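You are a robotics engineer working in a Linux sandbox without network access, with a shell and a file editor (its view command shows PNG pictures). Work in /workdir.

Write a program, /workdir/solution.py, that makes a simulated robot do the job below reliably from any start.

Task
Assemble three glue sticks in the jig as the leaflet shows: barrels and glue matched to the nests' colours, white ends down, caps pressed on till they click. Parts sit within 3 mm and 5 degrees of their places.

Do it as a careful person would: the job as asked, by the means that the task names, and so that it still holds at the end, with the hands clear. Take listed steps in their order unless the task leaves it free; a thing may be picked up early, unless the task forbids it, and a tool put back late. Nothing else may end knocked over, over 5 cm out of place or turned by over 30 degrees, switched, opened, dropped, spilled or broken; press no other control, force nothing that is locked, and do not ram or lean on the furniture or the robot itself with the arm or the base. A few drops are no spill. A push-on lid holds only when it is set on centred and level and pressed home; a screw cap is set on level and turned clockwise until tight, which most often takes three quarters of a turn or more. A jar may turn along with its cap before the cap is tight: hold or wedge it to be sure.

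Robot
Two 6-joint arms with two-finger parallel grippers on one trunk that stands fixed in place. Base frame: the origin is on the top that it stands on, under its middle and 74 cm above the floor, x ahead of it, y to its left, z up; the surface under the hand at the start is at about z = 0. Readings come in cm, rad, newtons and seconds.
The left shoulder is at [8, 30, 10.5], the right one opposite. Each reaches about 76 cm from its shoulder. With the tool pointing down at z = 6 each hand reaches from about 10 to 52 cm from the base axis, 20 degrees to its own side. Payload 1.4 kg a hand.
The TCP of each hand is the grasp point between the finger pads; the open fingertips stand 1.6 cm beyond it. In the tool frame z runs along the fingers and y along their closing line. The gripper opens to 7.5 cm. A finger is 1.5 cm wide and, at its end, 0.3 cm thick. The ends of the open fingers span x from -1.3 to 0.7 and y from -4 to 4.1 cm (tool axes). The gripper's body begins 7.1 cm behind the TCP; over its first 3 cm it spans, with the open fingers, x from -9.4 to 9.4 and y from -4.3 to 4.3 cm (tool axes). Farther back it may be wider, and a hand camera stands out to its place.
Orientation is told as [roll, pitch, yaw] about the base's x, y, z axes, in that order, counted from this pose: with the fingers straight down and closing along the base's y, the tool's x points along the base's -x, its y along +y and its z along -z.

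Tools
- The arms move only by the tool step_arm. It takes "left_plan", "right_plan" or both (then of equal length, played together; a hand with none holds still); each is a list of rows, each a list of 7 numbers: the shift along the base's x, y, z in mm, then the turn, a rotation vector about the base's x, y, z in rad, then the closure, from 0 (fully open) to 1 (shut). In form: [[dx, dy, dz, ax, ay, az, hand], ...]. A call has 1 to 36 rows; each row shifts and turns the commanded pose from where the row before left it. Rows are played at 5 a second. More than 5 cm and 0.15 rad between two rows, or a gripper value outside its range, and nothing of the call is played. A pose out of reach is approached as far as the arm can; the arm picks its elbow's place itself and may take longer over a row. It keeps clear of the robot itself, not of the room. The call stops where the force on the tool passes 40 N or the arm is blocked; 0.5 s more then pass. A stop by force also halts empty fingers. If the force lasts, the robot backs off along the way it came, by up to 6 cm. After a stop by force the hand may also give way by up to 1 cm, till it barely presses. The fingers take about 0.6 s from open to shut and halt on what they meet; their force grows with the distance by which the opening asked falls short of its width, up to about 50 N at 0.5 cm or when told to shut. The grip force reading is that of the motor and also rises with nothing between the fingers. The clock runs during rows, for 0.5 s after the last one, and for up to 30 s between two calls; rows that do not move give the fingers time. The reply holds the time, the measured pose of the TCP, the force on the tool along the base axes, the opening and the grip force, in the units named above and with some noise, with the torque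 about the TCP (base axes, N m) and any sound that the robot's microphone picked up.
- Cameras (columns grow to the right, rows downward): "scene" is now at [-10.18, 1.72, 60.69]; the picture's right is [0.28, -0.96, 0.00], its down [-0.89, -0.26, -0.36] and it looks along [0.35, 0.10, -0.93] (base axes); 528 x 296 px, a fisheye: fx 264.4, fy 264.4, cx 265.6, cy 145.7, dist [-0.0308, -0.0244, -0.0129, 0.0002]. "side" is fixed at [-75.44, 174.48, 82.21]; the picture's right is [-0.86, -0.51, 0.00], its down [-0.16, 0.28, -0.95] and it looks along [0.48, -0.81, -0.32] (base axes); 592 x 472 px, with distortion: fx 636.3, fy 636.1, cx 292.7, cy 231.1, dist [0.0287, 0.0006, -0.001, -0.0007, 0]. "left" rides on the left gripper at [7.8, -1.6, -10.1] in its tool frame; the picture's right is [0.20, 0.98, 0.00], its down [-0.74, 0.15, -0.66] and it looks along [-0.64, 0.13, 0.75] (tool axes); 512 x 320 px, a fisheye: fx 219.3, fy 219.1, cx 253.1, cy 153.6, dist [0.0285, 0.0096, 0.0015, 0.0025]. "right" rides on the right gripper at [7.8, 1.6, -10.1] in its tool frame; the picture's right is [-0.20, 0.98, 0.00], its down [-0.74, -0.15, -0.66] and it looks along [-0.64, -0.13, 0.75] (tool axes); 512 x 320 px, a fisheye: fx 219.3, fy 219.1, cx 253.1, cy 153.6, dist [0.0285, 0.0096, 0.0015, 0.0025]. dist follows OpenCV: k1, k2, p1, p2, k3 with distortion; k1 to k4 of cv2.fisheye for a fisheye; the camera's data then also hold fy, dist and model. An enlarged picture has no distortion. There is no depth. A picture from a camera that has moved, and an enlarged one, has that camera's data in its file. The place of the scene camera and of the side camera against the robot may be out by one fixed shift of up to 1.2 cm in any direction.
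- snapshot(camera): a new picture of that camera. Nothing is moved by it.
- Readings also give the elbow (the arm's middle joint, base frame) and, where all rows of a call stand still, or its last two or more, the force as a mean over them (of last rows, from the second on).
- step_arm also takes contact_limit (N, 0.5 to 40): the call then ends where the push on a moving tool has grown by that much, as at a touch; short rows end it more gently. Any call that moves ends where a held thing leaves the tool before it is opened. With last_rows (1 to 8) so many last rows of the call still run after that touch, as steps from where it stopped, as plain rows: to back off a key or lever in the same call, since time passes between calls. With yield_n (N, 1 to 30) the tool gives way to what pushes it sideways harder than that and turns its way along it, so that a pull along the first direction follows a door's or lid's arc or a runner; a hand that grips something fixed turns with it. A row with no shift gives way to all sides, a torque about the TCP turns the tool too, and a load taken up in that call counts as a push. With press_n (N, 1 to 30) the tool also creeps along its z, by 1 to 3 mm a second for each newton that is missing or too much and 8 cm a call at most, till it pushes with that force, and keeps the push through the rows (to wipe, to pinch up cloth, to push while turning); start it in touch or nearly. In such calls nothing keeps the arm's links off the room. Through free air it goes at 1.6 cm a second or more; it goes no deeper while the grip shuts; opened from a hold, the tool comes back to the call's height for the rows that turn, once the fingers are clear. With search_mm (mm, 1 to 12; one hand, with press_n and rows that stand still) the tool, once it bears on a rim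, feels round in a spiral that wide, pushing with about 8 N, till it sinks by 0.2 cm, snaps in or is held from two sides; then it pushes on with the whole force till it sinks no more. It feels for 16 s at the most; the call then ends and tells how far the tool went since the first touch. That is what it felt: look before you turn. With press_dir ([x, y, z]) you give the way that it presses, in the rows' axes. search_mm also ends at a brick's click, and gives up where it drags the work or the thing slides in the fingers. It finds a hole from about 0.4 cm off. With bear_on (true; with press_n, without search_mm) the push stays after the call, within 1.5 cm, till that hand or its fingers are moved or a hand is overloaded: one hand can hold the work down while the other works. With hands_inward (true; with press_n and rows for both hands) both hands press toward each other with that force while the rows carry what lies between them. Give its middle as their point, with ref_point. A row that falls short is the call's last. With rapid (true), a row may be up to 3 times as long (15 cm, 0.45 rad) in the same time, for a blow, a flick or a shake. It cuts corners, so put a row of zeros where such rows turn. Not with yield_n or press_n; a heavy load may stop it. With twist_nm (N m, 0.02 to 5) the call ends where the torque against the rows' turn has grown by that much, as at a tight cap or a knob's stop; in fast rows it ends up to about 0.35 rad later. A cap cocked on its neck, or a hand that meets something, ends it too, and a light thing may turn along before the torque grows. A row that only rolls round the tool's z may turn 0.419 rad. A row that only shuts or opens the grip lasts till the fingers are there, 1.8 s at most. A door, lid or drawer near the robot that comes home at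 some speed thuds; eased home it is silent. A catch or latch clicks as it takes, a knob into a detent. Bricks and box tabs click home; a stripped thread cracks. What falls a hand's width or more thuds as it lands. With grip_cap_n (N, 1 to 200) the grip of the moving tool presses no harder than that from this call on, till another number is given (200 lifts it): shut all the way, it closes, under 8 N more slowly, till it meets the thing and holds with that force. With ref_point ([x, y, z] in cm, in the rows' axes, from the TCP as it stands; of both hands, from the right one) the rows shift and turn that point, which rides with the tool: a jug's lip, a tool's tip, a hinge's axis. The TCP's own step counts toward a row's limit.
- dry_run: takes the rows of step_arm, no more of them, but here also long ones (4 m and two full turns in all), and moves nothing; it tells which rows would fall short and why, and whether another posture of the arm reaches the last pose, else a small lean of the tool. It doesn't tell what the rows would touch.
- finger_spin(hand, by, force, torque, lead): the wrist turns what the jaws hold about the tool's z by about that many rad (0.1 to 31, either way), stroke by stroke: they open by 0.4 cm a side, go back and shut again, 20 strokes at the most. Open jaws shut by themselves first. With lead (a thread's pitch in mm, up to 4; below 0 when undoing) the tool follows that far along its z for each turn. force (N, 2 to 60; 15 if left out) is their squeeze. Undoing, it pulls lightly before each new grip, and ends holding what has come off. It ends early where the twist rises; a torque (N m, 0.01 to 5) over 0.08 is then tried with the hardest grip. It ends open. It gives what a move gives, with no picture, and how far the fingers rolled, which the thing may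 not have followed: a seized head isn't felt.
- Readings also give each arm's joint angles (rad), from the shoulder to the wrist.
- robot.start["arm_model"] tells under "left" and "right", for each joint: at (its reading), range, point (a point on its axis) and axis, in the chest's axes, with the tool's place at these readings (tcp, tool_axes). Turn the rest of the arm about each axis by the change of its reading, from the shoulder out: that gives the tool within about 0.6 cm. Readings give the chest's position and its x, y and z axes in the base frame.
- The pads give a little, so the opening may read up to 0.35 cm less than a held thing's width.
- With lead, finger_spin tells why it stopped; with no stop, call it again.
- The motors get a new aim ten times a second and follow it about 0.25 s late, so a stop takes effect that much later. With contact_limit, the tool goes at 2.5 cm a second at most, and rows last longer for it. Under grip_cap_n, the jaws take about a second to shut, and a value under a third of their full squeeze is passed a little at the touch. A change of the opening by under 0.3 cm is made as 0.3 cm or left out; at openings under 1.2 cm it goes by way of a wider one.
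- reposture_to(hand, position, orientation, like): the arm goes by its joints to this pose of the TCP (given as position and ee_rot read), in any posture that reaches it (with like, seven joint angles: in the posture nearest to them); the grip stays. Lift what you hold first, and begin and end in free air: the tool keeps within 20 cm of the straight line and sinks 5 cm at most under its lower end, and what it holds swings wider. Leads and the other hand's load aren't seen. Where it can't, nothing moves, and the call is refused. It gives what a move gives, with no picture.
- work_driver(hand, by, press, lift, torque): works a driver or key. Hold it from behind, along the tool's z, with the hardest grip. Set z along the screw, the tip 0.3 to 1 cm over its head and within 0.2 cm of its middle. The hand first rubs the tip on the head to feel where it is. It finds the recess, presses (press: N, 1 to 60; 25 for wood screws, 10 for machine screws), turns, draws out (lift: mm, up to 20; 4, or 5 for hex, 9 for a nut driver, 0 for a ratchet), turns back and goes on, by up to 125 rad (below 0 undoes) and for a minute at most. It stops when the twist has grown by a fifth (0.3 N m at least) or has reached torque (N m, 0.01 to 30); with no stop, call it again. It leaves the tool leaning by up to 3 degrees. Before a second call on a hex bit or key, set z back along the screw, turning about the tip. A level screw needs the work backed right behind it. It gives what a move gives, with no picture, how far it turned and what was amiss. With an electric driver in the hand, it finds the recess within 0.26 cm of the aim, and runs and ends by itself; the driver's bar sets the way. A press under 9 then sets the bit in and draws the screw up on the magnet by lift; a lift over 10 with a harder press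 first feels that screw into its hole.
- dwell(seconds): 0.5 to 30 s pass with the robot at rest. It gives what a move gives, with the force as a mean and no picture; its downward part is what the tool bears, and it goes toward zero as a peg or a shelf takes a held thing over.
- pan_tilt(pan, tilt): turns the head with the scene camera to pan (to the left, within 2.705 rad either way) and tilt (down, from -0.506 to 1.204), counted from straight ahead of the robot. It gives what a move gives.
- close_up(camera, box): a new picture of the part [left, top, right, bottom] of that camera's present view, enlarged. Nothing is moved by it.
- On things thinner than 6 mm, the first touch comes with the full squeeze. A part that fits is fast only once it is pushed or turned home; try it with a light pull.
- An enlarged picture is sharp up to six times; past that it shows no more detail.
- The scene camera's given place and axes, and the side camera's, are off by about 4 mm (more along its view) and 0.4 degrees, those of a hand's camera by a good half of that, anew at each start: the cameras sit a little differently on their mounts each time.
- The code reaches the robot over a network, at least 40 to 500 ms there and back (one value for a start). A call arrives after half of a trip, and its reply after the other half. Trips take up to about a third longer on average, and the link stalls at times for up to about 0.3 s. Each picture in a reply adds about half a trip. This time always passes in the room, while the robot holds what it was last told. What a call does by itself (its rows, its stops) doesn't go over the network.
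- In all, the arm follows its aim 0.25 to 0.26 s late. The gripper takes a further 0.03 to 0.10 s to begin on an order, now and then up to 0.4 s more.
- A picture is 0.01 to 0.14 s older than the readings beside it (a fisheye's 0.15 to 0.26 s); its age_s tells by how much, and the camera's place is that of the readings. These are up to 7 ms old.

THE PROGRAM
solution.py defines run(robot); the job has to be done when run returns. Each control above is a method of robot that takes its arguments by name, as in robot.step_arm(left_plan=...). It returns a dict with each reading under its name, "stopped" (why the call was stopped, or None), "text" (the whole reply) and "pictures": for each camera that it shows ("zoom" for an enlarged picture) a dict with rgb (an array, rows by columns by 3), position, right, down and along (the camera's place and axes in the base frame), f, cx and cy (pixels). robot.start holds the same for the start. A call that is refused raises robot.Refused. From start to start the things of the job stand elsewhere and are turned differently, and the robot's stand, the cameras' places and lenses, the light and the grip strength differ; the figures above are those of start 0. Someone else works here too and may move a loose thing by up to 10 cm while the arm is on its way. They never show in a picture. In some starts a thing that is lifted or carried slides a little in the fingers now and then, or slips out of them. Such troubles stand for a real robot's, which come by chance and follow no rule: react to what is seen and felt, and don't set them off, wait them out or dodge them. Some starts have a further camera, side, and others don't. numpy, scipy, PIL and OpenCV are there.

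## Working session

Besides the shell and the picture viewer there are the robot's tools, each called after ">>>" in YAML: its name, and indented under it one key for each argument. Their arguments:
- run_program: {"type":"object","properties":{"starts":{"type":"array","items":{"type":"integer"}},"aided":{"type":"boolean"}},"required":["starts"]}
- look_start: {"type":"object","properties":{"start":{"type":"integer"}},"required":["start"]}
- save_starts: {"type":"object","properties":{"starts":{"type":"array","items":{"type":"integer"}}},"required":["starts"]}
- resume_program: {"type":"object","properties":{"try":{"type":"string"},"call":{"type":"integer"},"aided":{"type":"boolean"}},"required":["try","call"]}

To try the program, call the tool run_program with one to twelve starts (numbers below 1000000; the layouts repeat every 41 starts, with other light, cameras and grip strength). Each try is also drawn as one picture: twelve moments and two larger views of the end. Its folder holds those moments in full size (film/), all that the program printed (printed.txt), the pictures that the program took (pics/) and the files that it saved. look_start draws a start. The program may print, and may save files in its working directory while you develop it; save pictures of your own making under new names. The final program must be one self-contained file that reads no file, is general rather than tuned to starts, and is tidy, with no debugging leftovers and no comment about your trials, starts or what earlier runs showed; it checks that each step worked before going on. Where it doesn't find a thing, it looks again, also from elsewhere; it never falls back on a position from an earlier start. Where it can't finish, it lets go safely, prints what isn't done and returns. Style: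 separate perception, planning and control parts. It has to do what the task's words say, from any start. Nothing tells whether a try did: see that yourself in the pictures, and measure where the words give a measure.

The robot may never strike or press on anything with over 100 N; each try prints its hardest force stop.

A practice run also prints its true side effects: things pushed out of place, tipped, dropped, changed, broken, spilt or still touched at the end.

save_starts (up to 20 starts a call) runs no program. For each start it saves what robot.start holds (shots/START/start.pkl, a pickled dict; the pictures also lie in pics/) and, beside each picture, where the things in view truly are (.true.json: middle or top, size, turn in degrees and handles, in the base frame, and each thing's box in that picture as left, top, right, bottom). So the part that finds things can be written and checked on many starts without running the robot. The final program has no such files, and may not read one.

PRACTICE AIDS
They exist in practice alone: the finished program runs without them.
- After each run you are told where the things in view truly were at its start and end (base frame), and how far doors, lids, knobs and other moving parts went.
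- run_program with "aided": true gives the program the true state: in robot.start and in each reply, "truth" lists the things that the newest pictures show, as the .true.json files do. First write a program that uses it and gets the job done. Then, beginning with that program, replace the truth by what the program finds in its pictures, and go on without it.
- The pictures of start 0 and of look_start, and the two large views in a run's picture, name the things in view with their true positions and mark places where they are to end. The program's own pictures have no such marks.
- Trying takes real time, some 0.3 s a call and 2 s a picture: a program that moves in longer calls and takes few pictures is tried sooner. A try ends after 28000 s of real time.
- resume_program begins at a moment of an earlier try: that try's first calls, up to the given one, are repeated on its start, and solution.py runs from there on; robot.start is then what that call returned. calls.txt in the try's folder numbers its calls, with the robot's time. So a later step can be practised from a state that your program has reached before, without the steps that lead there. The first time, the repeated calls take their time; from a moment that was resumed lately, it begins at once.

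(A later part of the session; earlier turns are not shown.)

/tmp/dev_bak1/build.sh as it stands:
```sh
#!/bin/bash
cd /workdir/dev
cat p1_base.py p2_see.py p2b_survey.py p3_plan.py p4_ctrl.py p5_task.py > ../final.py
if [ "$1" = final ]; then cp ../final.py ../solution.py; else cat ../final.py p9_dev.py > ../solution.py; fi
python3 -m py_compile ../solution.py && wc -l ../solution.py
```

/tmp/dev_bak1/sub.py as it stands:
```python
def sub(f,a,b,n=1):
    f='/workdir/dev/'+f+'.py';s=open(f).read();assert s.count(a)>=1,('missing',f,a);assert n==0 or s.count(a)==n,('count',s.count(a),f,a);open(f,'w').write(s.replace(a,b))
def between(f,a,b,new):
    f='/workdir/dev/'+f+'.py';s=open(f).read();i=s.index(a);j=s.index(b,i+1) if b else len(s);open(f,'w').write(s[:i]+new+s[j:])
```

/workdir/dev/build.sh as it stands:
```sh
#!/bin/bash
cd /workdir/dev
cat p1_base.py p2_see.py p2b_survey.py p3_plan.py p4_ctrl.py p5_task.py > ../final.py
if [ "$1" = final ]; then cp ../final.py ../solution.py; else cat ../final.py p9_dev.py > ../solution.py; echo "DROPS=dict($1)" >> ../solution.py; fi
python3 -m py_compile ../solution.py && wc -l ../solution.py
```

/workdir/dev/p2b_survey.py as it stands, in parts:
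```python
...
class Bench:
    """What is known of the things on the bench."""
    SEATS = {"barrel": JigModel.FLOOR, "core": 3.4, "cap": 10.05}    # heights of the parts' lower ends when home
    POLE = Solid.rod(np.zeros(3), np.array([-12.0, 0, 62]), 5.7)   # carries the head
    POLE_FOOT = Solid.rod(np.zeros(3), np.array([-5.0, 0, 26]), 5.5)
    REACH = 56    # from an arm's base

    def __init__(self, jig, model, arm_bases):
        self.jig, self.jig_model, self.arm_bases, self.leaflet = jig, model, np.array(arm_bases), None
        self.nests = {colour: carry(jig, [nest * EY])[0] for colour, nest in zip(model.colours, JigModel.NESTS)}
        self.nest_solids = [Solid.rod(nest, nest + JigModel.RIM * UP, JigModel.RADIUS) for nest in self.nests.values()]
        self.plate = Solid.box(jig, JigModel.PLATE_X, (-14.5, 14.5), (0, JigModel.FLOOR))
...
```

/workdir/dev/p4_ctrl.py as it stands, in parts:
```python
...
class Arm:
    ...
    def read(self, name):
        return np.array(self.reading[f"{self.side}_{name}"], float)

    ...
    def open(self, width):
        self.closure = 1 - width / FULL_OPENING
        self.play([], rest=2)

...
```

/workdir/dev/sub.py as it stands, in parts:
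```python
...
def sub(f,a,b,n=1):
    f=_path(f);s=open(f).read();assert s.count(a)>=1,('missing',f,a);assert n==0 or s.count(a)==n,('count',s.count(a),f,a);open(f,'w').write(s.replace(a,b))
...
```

```bash
cd /workdir; cat dev/p4_ctrl.py dev/p9_dev.py
```

```text
# ======================================================================================
# Control
# ======================================================================================

class Setback(Exception):
    """A step did not work; the bench has to be looked at anew."""


class Camera:
    """Takes whole pictures and close-ups; `correct` turns a camera pose as read into the true one."""

    def __init__(self, robot, name, correct):
        self.robot, self.name, self.correct = robot, name, correct
        picture = robot.start["pictures"][name]
        self.lens, self.gains = Lens(picture), white_gains(picture["rgb"])

    def whole(self):
        return self._view(self.robot.snapshot(camera=self.name)["pictures"][self.name])

    def close_up(self, pose, points, margin):
        """An enlarged view of some points and what lies within `margin` of them, for the camera at `pose`."""
        local = carry(inverse(pose), points)
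        pixels = self.lens.project(np.vstack([local + margin * way for way in (EX, -EX, EY, -EY)]))
        pixels = np.clip(pixels, 0, self.lens.size - 1)
        side = np.clip(np.ptp(pixels, axis=0).max(), 86, self.lens.size.min() - 1)
        corner = np.clip((pixels.min(0) + pixels.max(0) - side) / 2, 0, self.lens.size - 1 - side)
        box = [int(value) for value in (*corner, *(corner + side))]
        return self._view(self.robot.close_up(camera=self.name, box=box)["pictures"]["zoom"])

    def _view(self, picture):
        return View(picture, self.correct(camera_pose(picture)), self.gains)


class Head:
    """The scene camera; its error of place is found from the jig."""
    TILT = 0.95

    def __init__(self, robot):
        self.robot, self.pan, self.error = robot, None, np.eye(4)
        self.camera = Camera(robot, "scene", lambda as_read: self.error @ as_read)

    def face(self, pan):
        if pan != self.pan:
            self.robot.pan_tilt(pan=pan, tilt=self.TILT)
            self.pan = pan


class Arm:
    """Moves one arm in true poses, as its calibration gives them."""
    ROW_SHIFT, ROW_TURN, MAX_ROWS = 3.6, 0.13, 36
    TUCKED = (-0.3, 1.85, 1.2)    # shoulder, elbow and wrist
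    REARED = (-0.62, 1.55, 0.4)
    AHEAD = (0.0, 1.3, 1.2)

    def __init__(self, robot, side):
        self.robot, self.side, self.reading, self.closure, self.snaps = robot, side, robot.start, 0.0, 0
        self.chain, self.aim = Chain(robot.start, side), self.as_read
        self.calibration, self.random = Calibration(self.chain), np.random.default_rng(0)
        self.body = Body(self.calibration, inverse(self.as_read) @ camera_pose(robot.start["pictures"][side]))
        self.camera = Camera(robot, side, lambda as_read: self.calibration.camera(self.joints, as_read))

    def read(self, name):
        return np.array(self.reading[f"{self.side}_{name}"], float)

    @property
    def joints(self):
        return self.read("joint angles")[self.chain.used]

    @property
    def width(self):
        return float(self.read("grip_width"))

    @property
    def as_read(self):
        rotation = Rotation.from_euler("xyz", self.read("ee_rot")).as_matrix()
        return make_pose(self.read("position"), rotation @ np.diag([-1.0, 1.0, -1.0]))

    @property
    def pose(self):
        return self.calibration.correction(self.joints) @ self.as_read

    @property
    def camera_as_read(self):
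        return self.as_read @ self.body.camera_in_tool

    def look(self, points, margin):
        return self.camera.close_up(self.camera.correct(self.camera_as_read), points, margin)

    def fingers(self):
        return self.body.fingers(self.pose, self.width + 0.1)

    def solids(self):
        return [self.body.pedestal, self.body.mount, *self.body.solids(self.joints, self.width)]

    def posture(self, pitches):
        """Joints with the arm in the plane straight ahead of its base."""
        swung = signed_angle(self.chain.axes[0], self.chain.wrist - self.chain.points[0], EX)
        return np.array([self.chain.home[0] + swung, *pitches, np.pi / 2, 0.0])

    def play(self, twists, rest=0, **options):
        """Plays rows of shifts and turns, then `rest` still rows; tells whether nothing stopped them."""
        aims = [self.aim]
        for twist in [*twists, *np.zeros((rest, 6))]:
            aims.append(motion(twist, origin(aims[-1])) @ aims[-1])
        aims = self.chain.within_reach(np.array(aims[1:]))
        for chunk in np.array_split(aims, -(-len(aims) // self.MAX_ROWS)):
            steps = twist_between(np.array([self.aim, *chunk[:-1]]), chunk)
            rows = np.c_[10 * steps[:, :3], steps[:, 3:], np.full(len(steps), self.closure)].round(6)
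            self.reading = self.robot.step_arm(**{f"{self.side}_plan": rows.tolist()}, **options)
            self.snaps += any(sound in str(self.reading.get("heard")) for sound in ("snap", "click"))
            fell_short = self.reading["stopped"] or "out of reach" in self.reading["text"]
            self.aim = self.as_read if fell_short else chunk[-1]
            if self.reading["stopped"]:
                return False
        return True

    def glide(self, twist, stride=1.5, **options):
        count = int(max(norm(twist[:3]) / stride, norm(twist[3:]) / 0.07)) + 1
        return self.play([twist / count] * count, **options)

    def follow(self, waypoints):
        """Moves through joint waypoints, easing in and out."""
        corners = np.vstack([self.joints, waypoints])
        dense = np.vstack([np.linspace(a, b, 60) for a, b in zip(corners, corners[1:])])
        poses = self.chain.tool(dense)
        steps = twist_between(poses[:-1], poses[1:])
        effort = np.max([norm(steps[:, :3]) / self.ROW_SHIFT, norm(steps[:, 3:]) / self.ROW_TURN,
                         np.abs(np.diff(dense, axis=0)).max(1) / self.ROW_TURN], 0)
        progress = np.r_[0, np.cumsum(effort)]
        pace = np.r_[0.3, 0.65, np.ones(max(int(progress[-1]) - 1, 1)), 0.65, 0.3]
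        marks = np.r_[0, np.cumsum(pace)] * progress[-1] / pace.sum()
        poses = self.chain.tool(np.transpose([np.interp(marks, progress, column) for column in dense.T]))
        if not self.play(twist_between(poses[:-1], poses[1:])):
            raise Setback(f"the {self.side} arm was stopped on its way: {self.reading['stopped']}")

    def bend_elbow(self):
        """Brings the elbow back to its usual side, which rows of hand poses cannot do."""
        like = self.read("joint angles")
        like[self.chain.used] = self.chain.bent(self.joints, 0.5)
        self.reading = self.robot.reposture_to(
            hand=self.side, position=origin(self.chain.tool(like[self.chain.used])).tolist(),
            orientation=self.read("ee_rot").tolist(), like=like.tolist())
        self.aim = self.as_read

    def travel(self, goal, obstacles, load=()):
        """Moves to a posture on a way that keeps clear of the obstacles."""
        if self.joints[2] < self.chain.straight + 0.05:
            self.bend_elbow()
        for wanted, headroom in ((2.5, 4.0), (2.5, 0.0), (1.0, 0.0), (0.5, 0.0)):
            path = plan_path(self.body, self.joints, goal, obstacles, self.width, load, wanted, headroom, self.random)
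            if path is not None:
                return self.follow(path)
        raise Setback(f"the {self.side} arm finds no free way")

    def miss(self, target):
        """The twist, in read poses, that is left to a true pose."""
        correction = self.calibration.correction(self.calibration.joints_for(target))
        return twist_between(self.as_read, inverse(correction) @ target)

    def move(self, target, stride=1.5, **options):
        """Moves in a straight line; tells whether nothing stopped it."""
        return self.glide(self.miss(target), stride, **options)

    @property
    def held_up(self):
        """How far the hand stays above its aim."""
        return self.as_read[2, 3] - self.aim[2, 3]

    def lean(self, joints, point, forces):
        """Aims past a posture so that the hand exerts these forces, one a row, at a point."""
        aims = self.chain.tool(np.array([joints + self.calibration.lead_for(joints, point, force) for force in forces]))
        return self.glide(twist_between(self.aim, aims[0])) and (
            len(aims) == 1 or self.play(twist_between(aims[:-1], aims[1:])))

    def relax(self):
        """Brings the aim back to where the hand is, so that it stops pushing."""
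        for _ in range(3):
            lag = twist_between(self.aim, self.as_read)
            if norm(lag[:3]) > 0.35 or norm(lag[3:]) > 0.02:
                self.glide(lag, 1.0)

    def settle(self, target, point, tolerance, tries=8):
        """Works against the joints' friction until a point of the hand's frame is where the target has it."""
        for _ in range(tries):
            off = (carry(target, [point]) - carry(self.pose, [point]))[0]
            askew = norm(self.miss(target)[3:]) > 0.02
            if norm(off * [1, 1, 0.3]) < tolerance and not askew:
                return
            if not self.move(target if askew else make_pose(off) @ self.pose):
                raise Setback(f"the {self.side} hand was stopped: {self.reading['stopped']}")

    def open(self, width):
        self.closure = 1 - width / FULL_OPENING
        self.play([], rest=2)

    def shut(self, force):
        self.closure = 1.0
        self.play([], rest=5, grip_cap_n=force)




# ---------------- development wrapper (not part of the final program) ----------------
import pickle as _pk, builtins as _bi, traceback as _tb, sys as _sys
np.set_printoptions(precision=2,suppress=True,linewidth=220)
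_out=open('out.txt','w');_LOG=dict(calls=[],fits=[]);_STATE=dict(n=0,t=0.0,truth=None,pic=None)
def dbg(*a): _bi.print(f"[{_STATE['n']:4d} {_STATE['t']:5.0f}]",*a,file=_out,flush=True)
def print(*a): dbg('PRINT',*a);_bi.print(f"[{_STATE['n']}]",*a)
_STD=('clock','left_','right_','chest','head pan')
class _Rec:
    def __init__(s,robot): s._r=robot;s.start=robot.start;s.Refused=robot.Refused
    def __getattr__(s,name):
        f=getattr(s._r,name)
        def call(**kw):
            drop=name=='step_arm' and _STATE.pop('drop',None)
            if drop:
                key=[k for k in kw if k.endswith('_plan')][0];rows=kw[key];k=int(len(rows)*_RNG.uniform(0.15,0.95))
                kw[key]=[row[:6]+[0.25 if i>=k else row[6]] for i,row in enumerate(rows[:k+3])];dbg('DROP',drop,'at row',k,'of',len(rows))
            r=f(**kw)
            if drop: r=dict(r,stopped='dropped on purpose')
            _STATE['n']+=1;_STATE['t']=r.get('clock',_STATE['t'])
            if r.get('truth'): _STATE['truth']=r['truth']
            pics={k:{a:b for a,b in v.items() if a!='rgb'} for k,v in r.get('pictures',{}).items()}
            if pics: _STATE['k']=_STATE.get('k',-1)+1;_STATE['pic']=(_STATE['n'],_STATE['k'],list(pics.values())[0])
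            _LOG['calls'].append((_STATE['n'],name,kw,{k:v for k,v in r.items() if k not in('pictures','arm_model')},pics))
            ex=[l for l in r['text'].split('\n') if not l.startswith(_STD) and 'joints allow' not in l and l.strip()]
            if ex and not pics: dbg('   >>',name,' | '.join(ex)[:400])
            return r
        return call
_View_init=View.__init__
def _vi(s,picture,pose,gains): _View_init(s,picture,pose,gains);s.pic=_STATE['pic'];s.gains=gains;s.truth=_STATE['truth']
View.__init__=_vi
_RM_init=RoundModel.__init__
def _ri(s,kind,colour): _RM_init(s,kind,colour);s.key=(kind,colour)
RoundModel.__init__=_ri
def _true_part(truth,kind,colour,near):
    c=[t for t in truth or [] if t['name'].endswith(kind.split()[-1]) and (colour is None or t['name'].startswith(colour))]
    return min(c,key=lambda t:norm(np.array(t['centre'])-near)) if c else None
_locate=locate
def locate(view,model,guess,blinds=(),thorough=True):
    S=_locate(view,model,guess,blinds,thorough);key=getattr(model,'key',None) or ('jig',model.colours);who=_sys._getframe(1).f_code.co_name
    _LOG['fits'].append(dict(who=who,pic=view.pic,pose=view.pose,gains=view.gains,key=key,guess=(guess.pose,guess.pivot,guess.spread),
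        blinds=[(b.normals.astype('f4'),b.offsets.astype('f4')) for b in blinds_near(view,model,guess,blinds)],result=vars(S),truth=view.truth,t=_STATE['t']))
    tw=twist_between(guess.pose,S.pose);extra=''
    if key[0]=='jig' and who=='find_jig': _STATE['J']=S.pose
    if key[0]!='jig':
        c=origin(S.pose)+model.shape.length/2*axis_of(S.pose);t=_true_part(view.truth,*key,c)
        extra=f' centre {c} tilt {np.degrees(angle_between(axis_of(S.pose),UP)):.1f}'
        if t: extra+=f" true {t['centre']} {t['tilt']}"
    if who!='examine' or S.merit>0.95: dbg(f"  {'ok ' if S.sure else 'NO '}{who} {key[0]} {key[1] if key[0]!='jig' else ''} like {S.likeness:.2f} sup {S.support:.2f} n {S.count} d {tw[:3]} {np.degrees(norm(tw[3:])):.1f}deg{extra}")
    return S
def _trace(cls,name,show=lambda s,a,r:''):
    f=getattr(cls,name)
    def g(s,*a,**k):
        try: r=f(s,*a,**k)
        except Setback as e: dbg(f'{name} raised',e);raise
        dbg(name,show(s,a,r));return r
    setattr(cls,name,g)
_trace(Lookout,'find_jig',lambda s,a,r:(r,s.bench and origin(s.bench.jig),s.bench and round(s.bench.jig[1,0],4),s.bench and s.bench.jig_model.colours,s.head.camera.gains,origin(s.head.error)))
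_trace(Lookout,'survey',lambda s,a,r:(f'leaflet {None if s.bench.leaflet is None else np.r_[origin(s.bench.leaflet)[:2],np.degrees(s.bench.leaflet[1,0])]} spots {len(s.staging)} '+'; '.join(f'{p} {p.centre.round(1)}' for p in s.bench.loose)))
_trace(Hand,'calibrate',lambda s,a,r:(np.degrees(s.arm.calibration.values[:6]),s.arm.camera.gains))
_trace(Hand,'take',lambda s,a,r:f'{s.arm.side} {a[0]} cost {a[1].cost:.1f} w {s.arm.width} gamma {np.degrees(angle_between(-axis_of(s.in_tool),UP)):.0f} in_tool {origin(s.in_tool)}')
_trace(Hand,'line_up',lambda s,a,r:f'off {origin(s.held().pose)-s.mouth(a[0])} tilt {np.degrees(angle_between(axis_of(s.held().pose),UP)):.1f} shift {s.shift} in_tool {origin(s.in_tool)}')
_trace(Hand,'lower',lambda s,a,r:f'{s.part.kind} {"set down" if a[0][2]<1.5 else "insert"} short {r:.2f} off {origin(s.held().pose)-a[0]} F {s.arm.read("force")}')
_trace(Hand,'rock',lambda s,a,r:f'foot {origin(s.held().pose)}')
_trace(Hand,'press',lambda s,a,r:f'{r} foot {origin(s.held().pose)-s.shift} Fmax {max(c[3][s.arm.side+"_force"][2] for c in _LOG["calls"][-18:] if c[1]=="step_arm")} F {s.arm.read("force")}')
_trace(Hand,'set_down',lambda s,a,r:f'{origin(a[0])} {axis_of(a[0])}')
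_trace(Bench,'place',lambda s,a,r:f'{a[0]} {a[1]}')
_trace(Job,'check_seat',lambda s,a,r:f'{a[0]} {a[1]}')
_trace(Job,'choose_transfer',lambda s,a,r:f'{r[0]} {r[0].centre} {r[1].side} cost {r[1].cost:.1f} stage {None if r[1].stage is None else (origin(r[1].stage),axis_of(r[1].stage),r[1].tip)}')
_trace(Job,'inspect',lambda s,a,r:f'{a[0].centre} axis {axis_of(a[0].pose)}')
_ceo=cap_end_is_open
def cap_end_is_open(view,face,blinds):
    r=_ceo(view,face,blinds)
    if r is not False: dbg('    end open?',r,origin(face),f'cos {abs(unit(view.eye-origin(face))@axis_of(face)):.2f}')
    return r
_settle=Arm.settle
def _st(s,target,point,*a,**k):
    n=_STATE['n'];_settle(s,target,point,*a,**k);dbg('    settle',_STATE['n']-n,'calls, off mm',10*(carry(s.pose,[point])-carry(target,[point]))[0],f'{np.degrees(norm(s.miss(target)[3:])):.1f}deg')
Arm.settle=_st
_travel=Hand.travel
def _tv(s,joints):
    if s.part and DROPS.get(s.part.kind) and _sys._getframe(2).f_code.co_name=='put_in':
        mark=(s.part.kind,len(s.bench.placed))
        if mark not in _STATE: _STATE[mark]=1;DROPS[s.part.kind]-=1;_STATE['drop']=str(s.part)
    try: _travel(s,joints)
    finally: _STATE.pop('drop',None)
Hand.travel=_tv
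_run=run
def run(robot):
    global _RNG;_RNG=np.random.default_rng(int(abs(sum(robot.start['left_position']))*1e4))
    _LOG['start']={k:v for k,v in robot.start.items() if k!='pictures'};_LOG['start']['pictures']={k:{a:(b if a!='rgb' else np.zeros(np.shape(b)[:2]+(0,))) for a,b in v.items()} for k,v in robot.start['pictures'].items()}
    try: _run(_Rec(robot))
    except Exception:
        dbg(_tb.format_exc());_bi.print(_tb.format_exc()[-900:])
    finally: _pk.dump(_LOG,open('log.pkl','wb'))
```

```bash
cd /workdir; sed -n 1,250p dev/p5_task.py
```

```text
# ======================================================================================
# The job
# ======================================================================================

VIEWPOINTS = ((0.0, Arm.REARED), (-0.8, Arm.AHEAD), (0.8, Arm.AHEAD))    # pan of the head, posture of the arms


class Lookout:
    """Keeps the knowledge of the bench up to date with the head camera."""

    def __init__(self, head, arms):
        self.head, self.arms, self.bench, self.staging = head, arms, None, []

    def robot_solids(self):
        return [Bench.POLE_FOOT, *itertools.chain(*(arm.solids() for arm in self.arms.values()))]

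    def find_jig(self):
        """Finds the jig, reads its labels, and corrects the camera's place and colours by it."""
        camera, blinds = self.head.camera, self.robot_solids()
        whole = camera.whole()
        for rough in likely_jigs(whole, blinds)[:3]:
            view = camera.close_up(whole.pose, carry(rough, JigModel.plate_points()), 4)
            model = JigModel(read_labels(view, rough))
            seen = locate(view, model, Guess(rough, 0.7 * np.eye(3), [0.004 * EX, 0.004 * EY, 0.04 * UP]), blinds)
            if seen.sure and seen.support > 0.6:
                jig = level_frame(origin(seen.pose), seen.pose[:3, 0])
                self.bench = Bench(jig, model, [arm.chain.points[0] for arm in self.arms.values()])
                camera.gains = white_gains(plate_colours(view, seen.pose))
                self.head.error = make_pose(origin(jig) - origin(seen.pose))
                return True
        return False

    def survey(self):
        """Finds the leaflet, the parts that are still loose, and free places for setting a part down."""
        bench, survey = self.bench, Survey(self.head.camera, self.bench, self.robot_solids())
        blinds = survey.robot_solids + bench.nest_solids
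        if bench.leaflet is None or likeness(survey.whole, LeafletModel(), bench.leaflet, blinds) < 0.6:
            places = grid((26, 58, 1.2), (-46, 46, 1.5), (-0.6, 0.65, 0.075))
            leaflet, score = find_fixture(survey.whole, LeafletModel(), places, blinds)
            bench.leaflet = leaflet if score > 0.5 else bench.leaflet
        survey.update()
        if self.head.pan == 0:
            self.staging = bench.free_spots(survey.whole, survey.blinds())

    def seen_in_seat(self, kind, colour):
        camera = self.head.camera
        view = camera.close_up(camera.whole().pose, [self.bench.nests[colour] + 7 * UP], 7)
        return self.bench.seen_in_seat(view, kind, colour, self.robot_solids())


class Hand:
    """What one arm does with a part."""
    GRIP_DOUBTS = (0.35, 0.06), (1.2, 0.25), (1.4, 0.6)    # how far a held part may have slid and turned

    def __init__(self, arm, other, bench):
        self.arm, self.other, self.bench = arm, other, bench
        self.part = self.in_tool = None
        self.shift = np.zeros(3)    # from where a stick is to where this hand's camera last had it

    def obstacles(self, *without):
        return self.bench.obstacles(*without) + self.other.solids()

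    def travel(self, joints):
        self.arm.travel(joints, self.obstacles(), load_balls(self.part.shape, self.in_tool) if self.part else ())

    def park(self, pitches):
        if np.abs(self.arm.posture(pitches) - self.arm.joints).max() > 0.1:
            self.travel(self.arm.posture(pitches))

    def calibrate(self):
        """Learns the arm's errors from a few views of the jig."""
        arm, jig, good = self.arm, self.bench.jig, 0
        for joints in plan_views(arm.body, jig, self.obstacles(), 6):
            self.travel(joints)
            doubt = 0.3 if good else 1.0
            view = arm.look(carry(jig, JigModel.plate_points()), 2 + 3 * doubt)
            guess = Guess(jig, 0.9 * doubt * np.eye(3), 0.045 * doubt * np.eye(3), view.eye)
            seen = locate(view, self.bench.jig_model, guess, arm.fingers() + [part.solid for part in self.bench.loose])
            if seen.sure and seen.support > 0.7:
                arm.calibration.add(arm.joints, arm.camera_as_read, jig @ inverse(seen.pose) @ view.pose, seen.covariance)
                arm.camera.gains = arm.camera.gains if good else white_gains(plate_colours(view, seen.pose))
                good += 1
            if good == 3:
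                break
        if not good:
            raise Setback(f"the {arm.side} hand's camera does not find the jig")

    def sight(self, part, across):
        """Corrects the part's pose from close by; a part that is not there is struck off."""
        view = self.arm.look(carry(part.pose, [(0, 0, 0), (0, 0, part.shape.length)]), part.shape.radius + 2.5 * across)
        blinds, axis = self.arm.fingers() + self.bench.solids(part), axis_of(part.pose)
        seen = locate(view, part.model, part.guess(across, 0.3, 0.015, 0.1 * across), blinds)
        if not seen.sure or norm(part.moved_to(seen.pose).centre - part.centre) > 2.6:
            self.bench.remove(part)
            self.bench.not_found.append(part)
            raise Setback(f"the {part} is not where it was")
        part.pose = seen.pose
        part.read_ends(view, blinds)
        if axis_of(part.pose) @ axis < 0:
            raise Setback(f"the {part} is the other way round")

    def approach(self, part, transfer):
        self.arm.open(transfer.opening)
        self.travel(self.arm.calibration.joints_for(transfer.above))
        self.sight(part, 0.9)

    def grip(self, part, transfer):
        """Goes to the part, finds it from close by and grips it; returns the pose that the hand came down from."""
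        arm = self.arm
        above, grasp = inverse(part.pose) @ transfer.above, inverse(part.pose) @ transfer.grasp
        self.approach(part, transfer)
        arm.settle(part.pose @ above, np.zeros(3), 0.2, tries=3)
        self.sight(part, 0.3)
        self.bench.remove(part)
        if arm.move(raised(part.pose @ grasp, 1.2), contact_limit=12):
            arm.settle(part.pose @ grasp, np.zeros(3), 0.12, tries=4)
            arm.shut(HANDLING[part.kind].force)
            if self.fits(part):
                self.part, self.in_tool = part, make_pose(-inverse(grasp)[1, 3] * EY) @ inverse(grasp)
                return part.pose @ above
            arm.open(transfer.opening)
        arm.move(part.pose @ above)
        raise Setback(f"the fingers do not get hold of the {part}")

    def take(self, part, transfer):
        self.arm.move(self.grip(part, transfer))
        self.measure_grip()
        if not -0.5 < inverse(self.in_tool)[2, 3] < part.shape.length + 0.5:
            self.put_down(part)
            raise Setback(f"the {part} has slid to the fingertips")

    def fits(self, part):
        return abs(self.arm.width + 0.15 - 2 * part.shape.radius) < 0.35

    def check_grip(self):
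        if not self.fits(self.part):
            part, self.part = self.part, None
            raise Setback(f"the {part} has slipped out of the fingers")

    def held(self):
        return self.part.moved_to(self.arm.pose @ self.in_tool)

    def measure_grip(self, view=None):
        """Finds how the part sits in the fingers; tells whether it has neither slid nor turned much."""
        self.check_grip()
        hand, before, misses, most = self.arm.pose, self.held().pose, 0, len(self.GRIP_DOUBTS) - 1
        x, y, z = hand[:3, :3].T
        for _ in range(6):
            expected, (slide, pivot) = self.held().pose, self.GRIP_DOUBTS[misses]
            view = view or self.arm.look([origin(hand), origin(expected)], 3 + 3.5 * slide)
            turns = [pivot * y, 0.012 * np.cross(y, axis_of(expected))]
            guess = Guess(expected, [slide * x, 0.15 * y, slide * z], turns, origin(hand))
            seen, view = locate(view, self.part.model, guess, self.arm.fingers() + self.bench.solids()), None
            if not seen.sure or (seen.support < 0.6 and misses < most):
                misses = min(misses + 1, most)
                continue
            self.in_tool, change = inverse(hand) @ seen.pose, twist_between(before, seen.pose)
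            if norm(seen.sigmas) < 2.5 and angle_between(axis_of(seen.pose), axis_of(expected)) < 0.08:
                return norm(change[:3]) < 1.5 and norm(change[3:]) < 0.2
        raise Setback(f"the {self.part} is not seen in the fingers")

    def carry_to(self, pose, in_jig, *without):
        """Carries the part to above a pose, turned about its axis as suits the arm."""
        for _ in range(3):
            self.check_grip()
            poses = spins_of(pose) @ inverse(self.in_tool)
            cost, above = stance_options(self.arm.body, poses, self.obstacles(*without), self.part.moved_to(pose),
                                         HANDLING[self.part.kind].opening, in_jig)
            if not np.isfinite(cost.min()):
                break
            self.travel(self.arm.calibration.joints_for(above[cost.argmin()]))
            if self.measure_grip():
                return
        raise Setback(f"the {self.part} cannot be brought there with this grip")

    def hand_pose_for(self, foot, axis=UP):
        """The hand pose, near the present one, that gives the held part this lower end and axis."""
        now = self.held().pose
        return make_pose(foot, swing(axis_of(now), axis) @ now[:3, :3]) @ inverse(self.in_tool)

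    def find_mouth(self, view, colour, doubt):
        """Corrects `shift` by the nest or barrel that takes the held part; tells whether it was seen."""
        bench, kind = self.bench, self.part.kind
        blinds, pivot = self.arm.fingers() + [self.held().solid], self.mouth(colour)
        if kind == "barrel":
            pose, model = bench.jig, bench.jig_model
            blinds += [part.solid for part in [*bench.placed.values(), *bench.loose]]
        else:
            pose = bench.placed["barrel", colour].pose
            model = RoundModel("barrel" if kind == "core" else "filled barrel", colour)
            blinds += bench.solids(*bench.stick(colour))
        guess = Guess(make_pose(self.shift) @ pose, doubt * np.eye(3), 0.01 * np.eye(3), pivot)
        seen = locate(view, model, guess, blinds)
        if seen.sure:
            self.shift = self.shift + carry(seen.pose @ inverse(guess.pose), [pivot])[0] - pivot
        return seen.sure

    def mouth(self, colour):
        """The middle of the rim that the held part goes into or over."""
        return self.bench.nests[colour] + HANDLING[self.part.kind].mouth * UP + self.shift

    def peek(self, colour):
        """Leans the hand over, so that its camera sees more of what is below; tells whether that shows the mouth."""
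        arm, mouth = self.arm, self.mouth(colour)
        foot, level = mouth + HANDLING[self.part.kind].gaps[0] * UP, unit(axis_of(arm.pose) * [1, 1, 0])
        arm.move(self.hand_pose_for(foot, unit(UP + 0.35 * level)))
        found = self.find_mouth(arm.look([mouth, mouth - 4 * UP], 7), colour, 0.5)
        arm.move(self.hand_pose_for(foot))
        return found

    def line_up(self, colour):
        """Brings the part's lower end over the mouth by eye, step by step; tells whether it is there."""
        arm, gaps, found = self.arm, HANDLING[self.part.kind].gaps, False
        for step, gap in enumerate((*gaps, gaps[-1], gaps[-1])):
            ends = carry(self.held().pose, [(0, 0, 0), (0, 0, self.part.shape.length)])
            view = arm.look([self.mouth(colour) - 2.5 * UP, *ends], 2.6)
            if not self.measure_grip(view):
                return False
            found |= self.find_mouth(view, colour, 0.1 if found else 0.35)
            if step and not found and not (found := self.peek(colour)):
                raise Setback(f"the place for the {self.part} is not seen")
            off = origin(self.held().pose) - self.mouth(colour)
            if found and norm(off[:2]) < 0.07 and off[2] < gaps[-1] + 0.3:
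                break
            arm.settle(self.hand_pose_for(self.mouth(colour) + gap * UP), origin(self.in_tool), 0.04)
        return True

    def lower(self, foot, axis=UP):
        """Lowers the part until its end is at a point or it bears on something; tells how far it is short."""
        for step in range(12):
            height = (origin(self.held().pose) - foot)[2]
            if height < 0.15 or self.arm.held_up > 0.8:
                break
            self.arm.move(self.hand_pose_for(foot + max(height - (0.45 if step < 3 else 0.8), 0) * UP, axis), 0.5)
        self.arm.relax()
        self.check_grip()
        return (origin(self.held().pose) - foot)[2]

    def rock(self):
        """Leans lightly on the part and rocks it, to ease it past an edge."""
        forces = 1.2 * heading(np.arange(13) * np.pi / 3) - 3.5 * UP
        self.arm.lean(self.arm.joints, origin(self.held().pose), forces)
        self.arm.relax()

    def insert(self, colour):
        """Lowers the lined-up part; tells whether it is well in."""
        depth = HANDLING[self.part.kind].depth
        foot = self.mouth(colour) - depth * UP
        short = self.lower(foot)
        if short > depth - 0.9:
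```

```bash
cd /workdir; sed -n 251,490p dev/p5_task.py
```

```text
            self.rock()
            short = self.lower(foot)
        return short < depth - 0.9 and norm((origin(self.held().pose) - foot)[:2]) < 0.7

    def press(self):
        """Presses the cap straight down, harder and harder; tells whether it snapped on."""
        arm, joints, point, snaps = self.arm, self.arm.joints, self.held().centre, self.arm.snaps
        forces = np.arange(7, 45, 3)
        for force in forces[np.logical_and.accumulate(can_press(arm.body, joints, point, forces))]:
            if not arm.lean(joints, point, [-force * UP]) or arm.snaps > snaps:
                break
        arm.relax()
        return arm.snaps > snaps

    def leave_in(self):
        """Lets go of a part that is in its stick, of a cap after pressing it on."""
        fast = self.part.kind != "cap" or self.press() or self.press()
        self.let_go(HANDLING[self.part.kind].rise)
        if not fast:
            raise Setback("the cap has not snapped on")

    def put_in(self, colour):
        """Brings the part into or over the mouth that takes it."""
        arm, handling = self.arm, HANDLING[self.part.kind]
        under = self.bench.stick(colour) if self.part.kind == "cap" else ()
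        for _ in range(4):
            self.carry_to(make_pose(self.mouth(colour) - handling.depth * UP), True, *under)
            if self.line_up(colour) and self.insert(colour):
                return
            arm.move(raised(arm.pose, max((self.mouth(colour) - origin(self.held().pose))[2] + handling.gaps[0], 0)))
        raise Setback(f"the {self.part} does not go in")

    def seen_in_seat(self, kind, colour):
        part = self.bench.seated(kind, colour)
        view = self.arm.look([part.centre, origin(part.pose) + part.shape.length * UP], 3.5)
        return self.bench.seen_in_seat(view, kind, colour, self.arm.fingers(), self.shift)

    def set_down(self, pose, tip=0.0):
        """Carries the part to a pose on the bench or in its holder and leaves it there."""
        resting = self.part.moved_to(pose)
        self.carry_to(resting.tipped(tip).pose, False)
        self.put_down(resting, tip)

    def put_down(self, resting, tip=0.0):
        release = resting.tipped(tip).pose
        foot, axis = origin(release), axis_of(release)
        self.arm.settle(self.hand_pose_for(foot + 0.9 * UP, axis), np.zeros(3), 0.15, tries=4)
        self.lower(foot - 1.2 * UP, axis)
        self.bench.loose.append(resting)
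        self.let_go(4)

    def free(self, spots):
        """Stops pushing and rises clear; a held part goes back where it came from, or to a free place."""
        self.arm.relax()
        self.part = self.part if self.part and self.fits(self.part) else None
        if origin(self.arm.pose)[2] < 22:
            self.arm.move(raised(self.arm.pose, LIFT))
        if self.part:
            for pose in [self.part.pose, *staging_poses(self.part, spots, [self.arm.chain.points[0]])]:
                with contextlib.suppress(Setback):
                    return self.part and self.set_down(pose)
            self.lower(origin(self.held().pose) * [1, 1, 0], axis_of(self.held().pose))
            self.let_go(4)

    def let_go(self, rise):
        self.arm.open(HANDLING[self.part.kind].opening)
        self.part = None
        self.arm.move(raised(self.arm.pose, rise))


class Job:
    """The order of the work and the answers to setbacks."""
    SETBACKS = 7    # borne with one part
    STEPS = 32      # for the three parts of a kind

    def __init__(self, robot):
        self.robot, self.head = robot, Head(robot)
        self.arms = {side: Arm(robot, side) for side in ("left", "right")}
        self.lookout, self.hands = Lookout(self.head, self.arms), {}
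        self.clicked = set()    # colours of the sticks whose cap was heard to snap on
        self.random = np.random.default_rng(0)

    @property
    def bench(self):
        return self.lookout.bench

    def prepare(self):
        """Finds the jig and the parts, and calibrates the arms."""
        for arm in self.arms.values():
            arm.follow([arm.posture(Arm.TUCKED), arm.posture(Arm.REARED)])
        for pan in (0.0, 0.3, -0.3):
            self.head.face(pan)
            if self.lookout.find_jig():
                break
        else:
            raise Setback("the jig is not found")
        left, right = self.arms.values()
        self.hands = {"left": Hand(left, right, self.bench), "right": Hand(right, left, self.bench)}
        self.look_around()
        for hand in self.hands.values():
            hand.calibrate()
            self.stand_back()

    def stand_back(self, viewpoint=VIEWPOINTS[0]):
        self.head.face(viewpoint[0])
        for hand in self.hands.values():
            hand.park(viewpoint[1])

    def look_around(self):
        """Surveys the bench, from more than one viewpoint if a part is missing."""
        for viewpoint in VIEWPOINTS:
            self.stand_back(viewpoint)
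            self.lookout.survey()
            if not self.bench.missing():
                break
        self.stand_back()

    def grip_table(self, part, *without, **options):
        bodies = {side: arm.body for side, arm in self.arms.items()}
        return GripTable(bodies, part, {side: hand.obstacles(*without) for side, hand in self.hands.items()}, **options)

    def ways_to_grip(self, part, variety, *without, in_jig=False):
        """Tables of grips for a part; `variety` brings in other ways than the seemingly best."""
        tables = [self.grip_table(part, part, *without, in_jig=in_jig)]
        if tables[0].cost.min() > 2.5:
            tables.append(self.grip_table(part, part, *without, in_jig=in_jig, snug=True))
        for table in tables:
            table.cost += variety * (self.random.random(table.cost.shape) + self.random.random())
        return tables

    def inspect(self, part):
        """Has a hand look along a cap that has not shown which of its ends is open."""
        part.ends_known, transfer = True, self.ways_to_grip(part, 0)[-1].end_view()
        if np.isfinite(transfer.cost):
            self.hands[transfer.side].approach(part, transfer)

    def choose_transfer(self, kind, colour, variety):
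        """The part to take, and how."""
        bench, handling = self.bench, HANDLING[kind]
        parts, under = bench.loose_for(kind, colour), bench.stick(colour) if kind == "cap" else ()
        if not parts:
            raise Setback(f"no {kind} is found for the {colour} stick")
        if kind == "cap" and bench.sits_on(parts[0], colour):
            source = min(self.ways_to_grip(parts[0], variety, *under, in_jig=True), key=lambda table: table.cost.min())
            transfer = source.cheapest()
        else:
            inside = parts[0].moved_to(make_pose(bench.nests[colour] + (handling.mouth - handling.depth) * UP))
            sources = [table for part in parts for table in self.ways_to_grip(part, variety)]
            source, transfer = plan_transfer(sources, self.grip_table(inside, *under, in_jig=True), self.lookout.staging)
        if not np.isfinite(transfer.cost):
            raise Setback(f"no hand can bring the {source.part} to the jig")
        return source.part, transfer

    def advance(self, kind, colour, variety):
        """One step towards bringing a part home: a look at it, a move for a new grip, or putting it in."""
        for part in self.bench.loose_for(kind, colour):
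            if not part.ends_known:
                return self.inspect(part)
        part, transfer = self.choose_transfer(kind, colour, variety)
        hand = self.hands[transfer.side]
        hand.shift = np.zeros(3)
        if kind == "cap" and self.bench.sits_on(part, colour):
            hand.grip(part, transfer)
        else:
            hand.take(part, transfer)
            if transfer.stage is not None:
                return hand.set_down(transfer.stage, transfer.tip)
            hand.put_in(colour)
        hand.leave_in()
        if kind == "cap":
            self.clicked.add(colour)
        seen = hand.seen_in_seat(kind, colour)
        self.stand_back()
        if not (seen and self.bench.is_home(seen, colour)):
            seen = self.lookout.seen_in_seat(kind, colour) or seen
        if seen and not self.bench.is_home(seen, colour):
            raise Setback(f"the {part} has not gone home")
        self.bench.place(kind, colour)

    def recover(self):
        """After a setback: no hand keeps pushing or holding anything."""
        for hand in self.hands.values():
            with contextlib.suppress(Setback, self.robot.Refused):
                hand.free(self.lookout.staging)

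    def check_seat(self, kind, colour):
        """A part that went missing may be in its stick; a cap there has to be pressed if it has not clicked."""
        bench = self.bench
        if bench.seated(kind, colour).key in bench.missing():
            self.stand_back()
            seen = self.lookout.seen_in_seat(kind, colour)
            if seen and (kind != "cap" or colour in self.clicked) and bench.is_home(seen, colour):
                bench.place(kind, colour)
            elif seen:
                bench.loose.append(seen)

    def assemble(self, kind):
        """Brings the parts of a kind home, in all sticks that are ready for them."""
        bench = self.bench
        ready = [colour for colour in bench.nests if len(bench.stick(colour)) == KINDS.index(kind)]
        setbacks = dict.fromkeys(sorted(ready, key=lambda colour: bench.nests[colour][1]), 0)
        for _ in range(self.STEPS):
            due = [colour for colour in setbacks if setbacks[colour] < self.SETBACKS and (kind, colour) not in bench.placed]
            if not due:
                break
            colour = min(due, key=lambda colour: (setbacks[colour] // 3, not bench.loose_for(kind, colour)))
            try:
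                self.look_around()
                self.advance(kind, colour, 0.7 * max(setbacks[colour] - 1, 0))
            except (Setback, self.robot.Refused) as setback:
                print(f"Setback: {setback}")
                setbacks[colour] += 1
                self.recover()
                with contextlib.suppress(Setback, self.robot.Refused):
                    self.check_seat(kind, colour)

    def finish(self):
        """Clears the hands and tells what is not done."""
        self.recover()
        with contextlib.suppress(Setback, self.robot.Refused):
            self.stand_back()
        placed = self.bench.placed if self.bench else {}
        undone = [f"the {kind} of the {colour} stick" for colour in HUES for kind in KINDS if (kind, colour) not in placed]
        print(f"Not done: {', '.join(undone)}." if undone else "All three glue sticks are assembled.")


def run(robot):
    job = Job(robot)
    try:
        job.prepare()
        for kind in KINDS:
            job.assemble(kind)
    except (Setback, robot.Refused) as setback:
        print(f"Cannot go on: {setback}")
    job.finish()
```

```bash
cd /workdir; cp -r dev /tmp/dev_bak7; cat dev/t_plan.py; cat dev/sub.py; cat dev/sum.py; cat dev/seg.sh; cat dev/calls.py
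```

```text
exec(open('/workdir/dev/devlib.py').read());exec(load_parts('p1_base','p2_see','p2b_survey','p3_plan','p4_ctrl','p5_task'))
np.set_printoptions(precision=1,suppress=True,linewidth=200)
class R: pass
def world(i):
    r=R();r.start=s=pickle.load(open(f'/workdir/shots/{i}/start.pkl','rb'));T=truth(i);job=Job(r)
    yj=[t for t in T if t['name']=='blue stick barrel'][0]['centre'][1]-29
    bench=job.lookout.bench=Bench(make_pose([28,yj,0]),JigModel(('yellow','purple','blue')),[a.chain.points[0] for a in job.arms.values()])
    lf=[t for t in T if t['name']=='leaflet'];lf=lf[0] if lf else dict(centre=[50,yj,0],yaw=-90)
    yaw=np.radians(lf['yaw']+90);bench.leaflet=make_pose(np.array([*lf['centre'][:2],0])-9.65*heading(yaw),turn(yaw*UP))
    for t in T:
        k=t['name'].split()[-1];c=np.array(t['centre'])
        if k in SHAPES:
            ax=EX if k=='barrel' else UP
            bench.add(Part(k,t['name'].split()[0] if k!='cap' else None,axial_pose(c-SHAPES[k].length/2*ax,ax)))
    L,Rr=job.arms.values();job.hands={'left':Hand(L,Rr,bench),'right':Hand(Rr,L,bench)}
    for a in job.arms.values():
        j=np.array(s[a.side+'_joint angles'],float);j[a.chain.used]=a.posture(Arm.REARED);a.reading=dict(s,**{a.side+'_joint angles':j})
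    spots=carry(bench.jig,grid((-16,13,4),(-36,45,4),(0,1)));rack=Solid.box(bench.jig,(-5,6),(18,40),(0,1))
    d=np.min([o.distance(spots+.2*UP) for o in [rack]+bench.obstacles()+[a.body.mount for a in job.arms.values()]],0);job.lookout.staging=spots[d>6.5]
    return job,bench,yj
def show(job,k,col):
    t=time.time()
    try: p,tr=job.choose_transfer(k,col,0);st=tr.stage
    except Setback: return None,' NONE'
    ip=inverse(p.pose)@tr.grasp;g=np.degrees(angle_between(axis_of(ip),-UP));o=f' {tr.side[0]}{tr.cost:3.1f},h{ip[2,3]:.0f},{g:2.0f}'
    if st is not None:
        bench=job.bench;bench.remove(p);q=p.moved_to(st);bench.loose.append(q);others=[x for x in bench.loose if x.kind=='cap' and x is not q and k=='cap']
        for x in others: bench.remove(x)
        p,o2=show(job,k,col);o+=f'R({tr.tip})'+o2[1:];bench.loose+=others
    return p,o
if __name__=='__main__':
  for i in map(int,sys.argv[1:]):
    job,bench,yj=world(i);out=f'{i:2d} yj{yj:4.0f}';t0=time.time()
    for k in KINDS:
        for col in ('yellow','purple','blue'):
            if not bench.loose_for(k,col): out+=' unseen';bench.place(k,col);continue
            p,o=show(job,k,col);out+=o
            bench.remove(p or bench.loose_for(k,col)[0]);bench.place(k,col)
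        out+=' |'
    print(out,round(time.time()-t0),flush=True)
def _path(f): return '/workdir/dev/'+f+('' if f.endswith('.py') else '.py')
def sub(f,a,b,n=1):
    f=_path(f);s=open(f).read();assert s.count(a)>=1,('missing',f,a);assert n==0 or s.count(a)==n,('count',s.count(a),f,a);open(f,'w').write(s.replace(a,b))
def between(f,a,b,new):
    f=_path(f);s=open(f).read();i=s.index(a);j=s.index(b,i+1) if b else len(s);open(f,'w').write(s[:i]+new+s[j:])
import sys,glob,re
for g in sys.argv[1:]:
  for run in sorted(glob.glob('/workdir/runs/'+g+'*')):
    L=open(run+'/out.txt').read().split('\n');L=[l for l in L if l.strip()]
    cnt=lambda p:sum(bool(re.search(p,l)) for l in L)
    print('==',run.split('/')[-1],L[-1][:13],'relay',cnt(r'\] set_down \['),'rock',cnt(r'\] rock'),'lineups',cnt(r'\] line_up off'),'NO',cnt(r'  NO (?!examine )'),
      'snapF',[re.search(r'Fmax ([\d.-]+)',l).group(1) for l in L if '] press' in l],'costs',[re.search(r'cost ([\d.]+)',l).group(1) for l in L if 'choose_transfer' in l and 'cost' in l])
    for l in L:
        if 'PRINT' in l or ('>>' in l and 'snap' not in l) or 'Traceback' in l or 'Error' in l or re.search(r'  NO (?!examine )',l): print('   ',l[:170])
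#!/bin/bash
# seg.sh RUN a b [exclude-regex]
awk -v a=$2 -v b=$3 '{n=substr($0,2,4)+0; if (n>=a&&n<=b) print}' /workdir/runs/$1/out.txt | grep -v "ok examine \|NO examine \|${4:-zzzz}" | cut -c1-${W:-165}
exec(open('/workdir/dev/show.py').read().split("if __name__")[0])
run,L=load_run(sys.argv[1]);a,b=int(sys.argv[2]),int(sys.argv[3])
for n,name,kw,r,pics in L['calls']:
    if a<=n<=b and name=='step_arm':
        s='left' if 'left_plan' in kw else 'right';rows=np.array(kw[s+'_plan'])
        ex=[l for l in r['text'].split('\n') if not l.startswith(('clock','left_','right_','chest','head pan')) and 'joints allow' not in l and l.strip()]
        print(n,s[0],len(rows),rows[:,:3].sum(0).round(1),(rows[:,3:6].sum(0)*57.3).round(1),'pos',np.array(r[s+'_position']),'rot',(np.array(r[s+'_ee_rot'])*57.3).round(1),'F',np.array(r[s+'_force']),'w',r[s+'_grip_width'],' '.join(ex)[:60])
    elif a<=n<=b: print(n,name)
```

```bash
cd /workdir; (timeout 500 python3 dev/t_plan.py $(seq 0 20) > /tmp/plan_a_57.txt 2>&1 &) ; timeout 500 python3 dev/t_plan.py $(seq 21 40) > /tmp/plan_b_57.txt 2>&1; sleep 15; cat /tmp/plan_a_57.txt /tmp/plan_b_57.txt | cut -c1-200
```

```text
 0 yj   0 l3.3,h4,65 l4.1,h4,65 l4.2,h4,65 | l0.8,h7,35 l1.8,h6,60 l0.1,h6,30 | r1.8,h2,20 r0.6,h2,15 r0.6,h2,15 | 28
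 1 yj -20 r1.7,h5,110R(0)r1.4,h5,60 l4.7,h5,65 r1.8,h5,110R(0)r1.7,h5,60 | r0.3,h6,30 r0.2,h6,30 r0.8,h6,20 | r0.7,h2,15 r0.8,h2,20 r4.6,h2,40 | 171
 2 yj  -5 l1.5,h5,110R(0)l1.6,h5,65 l4.2,h4,65 l1.4,h5,110R(0)l2.9,h5,70 | r0.7,h7,30 r0.2,h6,30 l0.2,h6,35 | r1.1,h2,15 r0.9,h2,15 r1.1,h2,15 | 88
 3 yj  20 l3.8,h4,65 l4.6,h4,65 l4.1,h4,65 | l0.3,h6,30 l0.1,h6,30 l0.1,h6,30 | l0.7,h2,20 l0.7,h2,20 l0.9,h2,15 | 48
 4 yj -20 l1.5,h5,110R(0)l1.6,h5,70 l4.7,h5,65 l1.5,h5,110R(0)r2.4,h5,70 | r0.3,h6,30 r0.2,h6,30 r0.2,h6,30 | r0.7,h2,15 r0.6,h2,15 r0.6,h2,15 | 106
21 yj -20 l4.5,h4,70 l4.7,h5,65 l1.5,h5,110R(0)r2.4,h5,70 | r0.4,h6,25 r0.1,h6,30 r0.2,h6,30 | r0.7,h2,15 r0.6,h2,15 r0.6,h2,20 | 80
22 yj  10 l4.4,h4,70 l4.0,h4,65 l1.7,h4,90R(0)r1.6,h5,65 | l0.6,h6,35 l1.4,h6,60 l0.1,h6,30 | l1.1,h2,20 r1.9,h2,20 r0.8,h2,15 | 53
23 yj   0 l3.3,h5,65 l4.1,h4,65 l4.2,h4,65 | r0.7,h7,30 r0.4,h6,25 r0.2,h6,30 | r1.8,h2,20 r0.7,h2,15 r0.7,h2,15 | 31
24 yj  10 l1.7,h5,115R(0)r1.1,h5,60 l4.1,h4,65 l1.7,h4,120R(0)r1.4,h5,60 | l0.2,h6,30 r0.2,h6,30 l0.1,h6,30 | l3.3,h2,40 r1.8,h2,20 r2.0,h2,20 | 98
25 yj  10 l1.7,h4,90R(0)l1.5,h5,60 l4.1,h4,65 l1.6,h5,110R(0)l2.4,h5,65 | l0.2,h6,30 l0.1,h6,30 l0.1,h6,30 | l2.0,h2,25 r1.9,h2,20 r0.6,h2,15 | 73
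26 yj  10 l3.6,h4,65 l4.2,h5,65 l1.5,h5,110R(0)r1.2,h5,60 | l0.2,h6,30 r0.2,h6,30 l0.2,h6,35 | l2.6,h2,30 r2.0,h2,20 r0.8,h2,15 | 65
27 yj  10 l3.6,h4,65 l4.0,h4,65 l4.2,h5,65 | l0.2,h6,30 l0.2,h6,30 l0.1,h6,30 | l1.5,h2,20 r2.0,h2,20 r0.8,h2,15 | 34
28 yj  -5 l3.1,h4,65 l4.2,h4,65 l4.3,h4,65 | r1.3,h7,25 r0.2,h6,30 l0.2,h6,35 | r0.8,h2,15 r0.6,h2,15 r0.6,h2,15 | 33
```

```bash
cd /workdir; pkill -f t_plan.py; python3 - <<'E'
exec(open('/workdir/dev/sub.py').read())
sub('p2b_survey','np.array([-12.0, 0, 62]), 5.7)   # carries the head','np.array([-12.0, 0, 62]), 7.0)    # carries the head')
E
dev/build.sh final
```

```text
2055 ../solution.py
```

>>> run_program:
  starts: [2001,2002]

```text
start 2001: the program ran to its end; ended at 680 s after 464 calls; force stops 0; side effects: none; picture: runs/025_start2001/film.png
truly, at the start (base frame, cm): yellow stick barrel middle [28.9, 42.5, 2.6], turned -90.0 degrees; yellow glue core middle [17.9, -4.9, 4.8], turned -63.0 degrees; purple stick barrel middle [28.9, 55.5, 2.6], turned -90.0 degrees; purple glue core middle [20.7, -10.2, 4.8], turned -63.0 degrees; blue stick barrel middle [28.9, 49.0, 2.6], turned -90.0 degrees; blue glue core middle [15.2, 0.4, 4.8], turned -63.0 degrees; jumbo stick cap middle [32.0, -5.3, 1.9], turned -85.0 degrees; jumbo stick cap middle [32.5, -11.3, 1.9], turned -85.0 degrees; jumbo stick cap middle [33.0, -17.3, 1.9], turned -85.0 degrees; leaflet middle [48.9, 25.9, 13.3], turned -86.0 degrees; stick cap tray middle [32.5, -11.3, 0.6], turned -85.0 degrees; glue core tray middle [17.9, -4.9, 0.6], turned -63.0 degrees
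truly, at the end (base frame, cm): yellow stick barrel middle [27.9, 27.5, 6.4], turned -120.0 degrees; yellow glue core middle [27.9, 27.5, 7.8], turned 6.0 degrees; purple stick barrel middle [27.9, 20.0, 6.4], turned -150.0 degrees; purple glue core middle [27.9, 20.0, 7.8], turned -22.0 degrees; blue stick barrel middle [27.9, 12.5, 6.4], turned -92.0 degrees; blue glue core middle [27.9, 12.5, 7.8], turned -16.0 degrees; jumbo stick cap middle [27.9, 20.0, 11.5], turned -55.0 degrees; jumbo stick cap middle [27.9, 12.5, 11.5], turned -84.0 degrees; jumbo stick cap middle [27.9, 27.5, 11.5], turned -85.0 degrees
All three glue sticks are assembled.

start 2002: the program ran to its end; ended at 741 s after 535 calls; force stops 0; side effects: none; picture: runs/025_start2002/film.png
truly, at the start (base frame, cm): yellow stick barrel middle [28.9, 2.5, 2.6], turned -90.0 degrees; yellow glue core middle [19.4, -45.9, 4.8], turned -55.0 degrees; purple stick barrel middle [28.9, 15.5, 2.6], turned -90.0 degrees; purple glue core middle [22.8, -50.8, 4.8], turned -55.0 degrees; blue stick barrel middle [28.9, 9.0, 2.6], turned -90.0 degrees; blue glue core middle [16.0, -40.9, 4.8], turned -55.0 degrees; jumbo stick cap middle [40.7, -43.7, 1.9], turned -102.0 degrees; jumbo stick cap middle [39.4, -49.6, 1.9], turned -102.0 degrees; jumbo stick cap middle [38.2, -55.4, 1.9], turned -102.0 degrees; glue core tray middle [19.4, -45.9, 0.6], turned -55.0 degrees; stick cap tray middle [39.4, -49.6, 0.6], turned -102.0 degrees
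truly, at the end (base frame, cm): yellow stick barrel middle [27.9, -12.5, 6.4], turned -59.0 degrees; yellow glue core middle [27.9, -12.5, 7.8], turned 47.0 degrees; purple stick barrel middle [27.9, -20.0, 6.4], turned -149.0 degrees; purple glue core middle [27.9, -20.0, 7.8], turned 20.0 degrees; blue stick barrel middle [27.9, -27.5, 6.4], turned -156.0 degrees; blue glue core middle [27.9, -27.5, 7.8], turned 38.0 degrees; jumbo stick cap middle [27.9, -20.0, 11.5], turned -42.0 degrees; jumbo stick cap middle [27.9, -27.5, 11.5], turned -44.0 degrees; jumbo stick cap middle [27.9, -12.5, 11.5], turned -1.0 degrees
Setback: the fingers do not get hold of the yellow barrel
Setback: the yellow barrel is not where it was
All three glue sticks are assembled.
```

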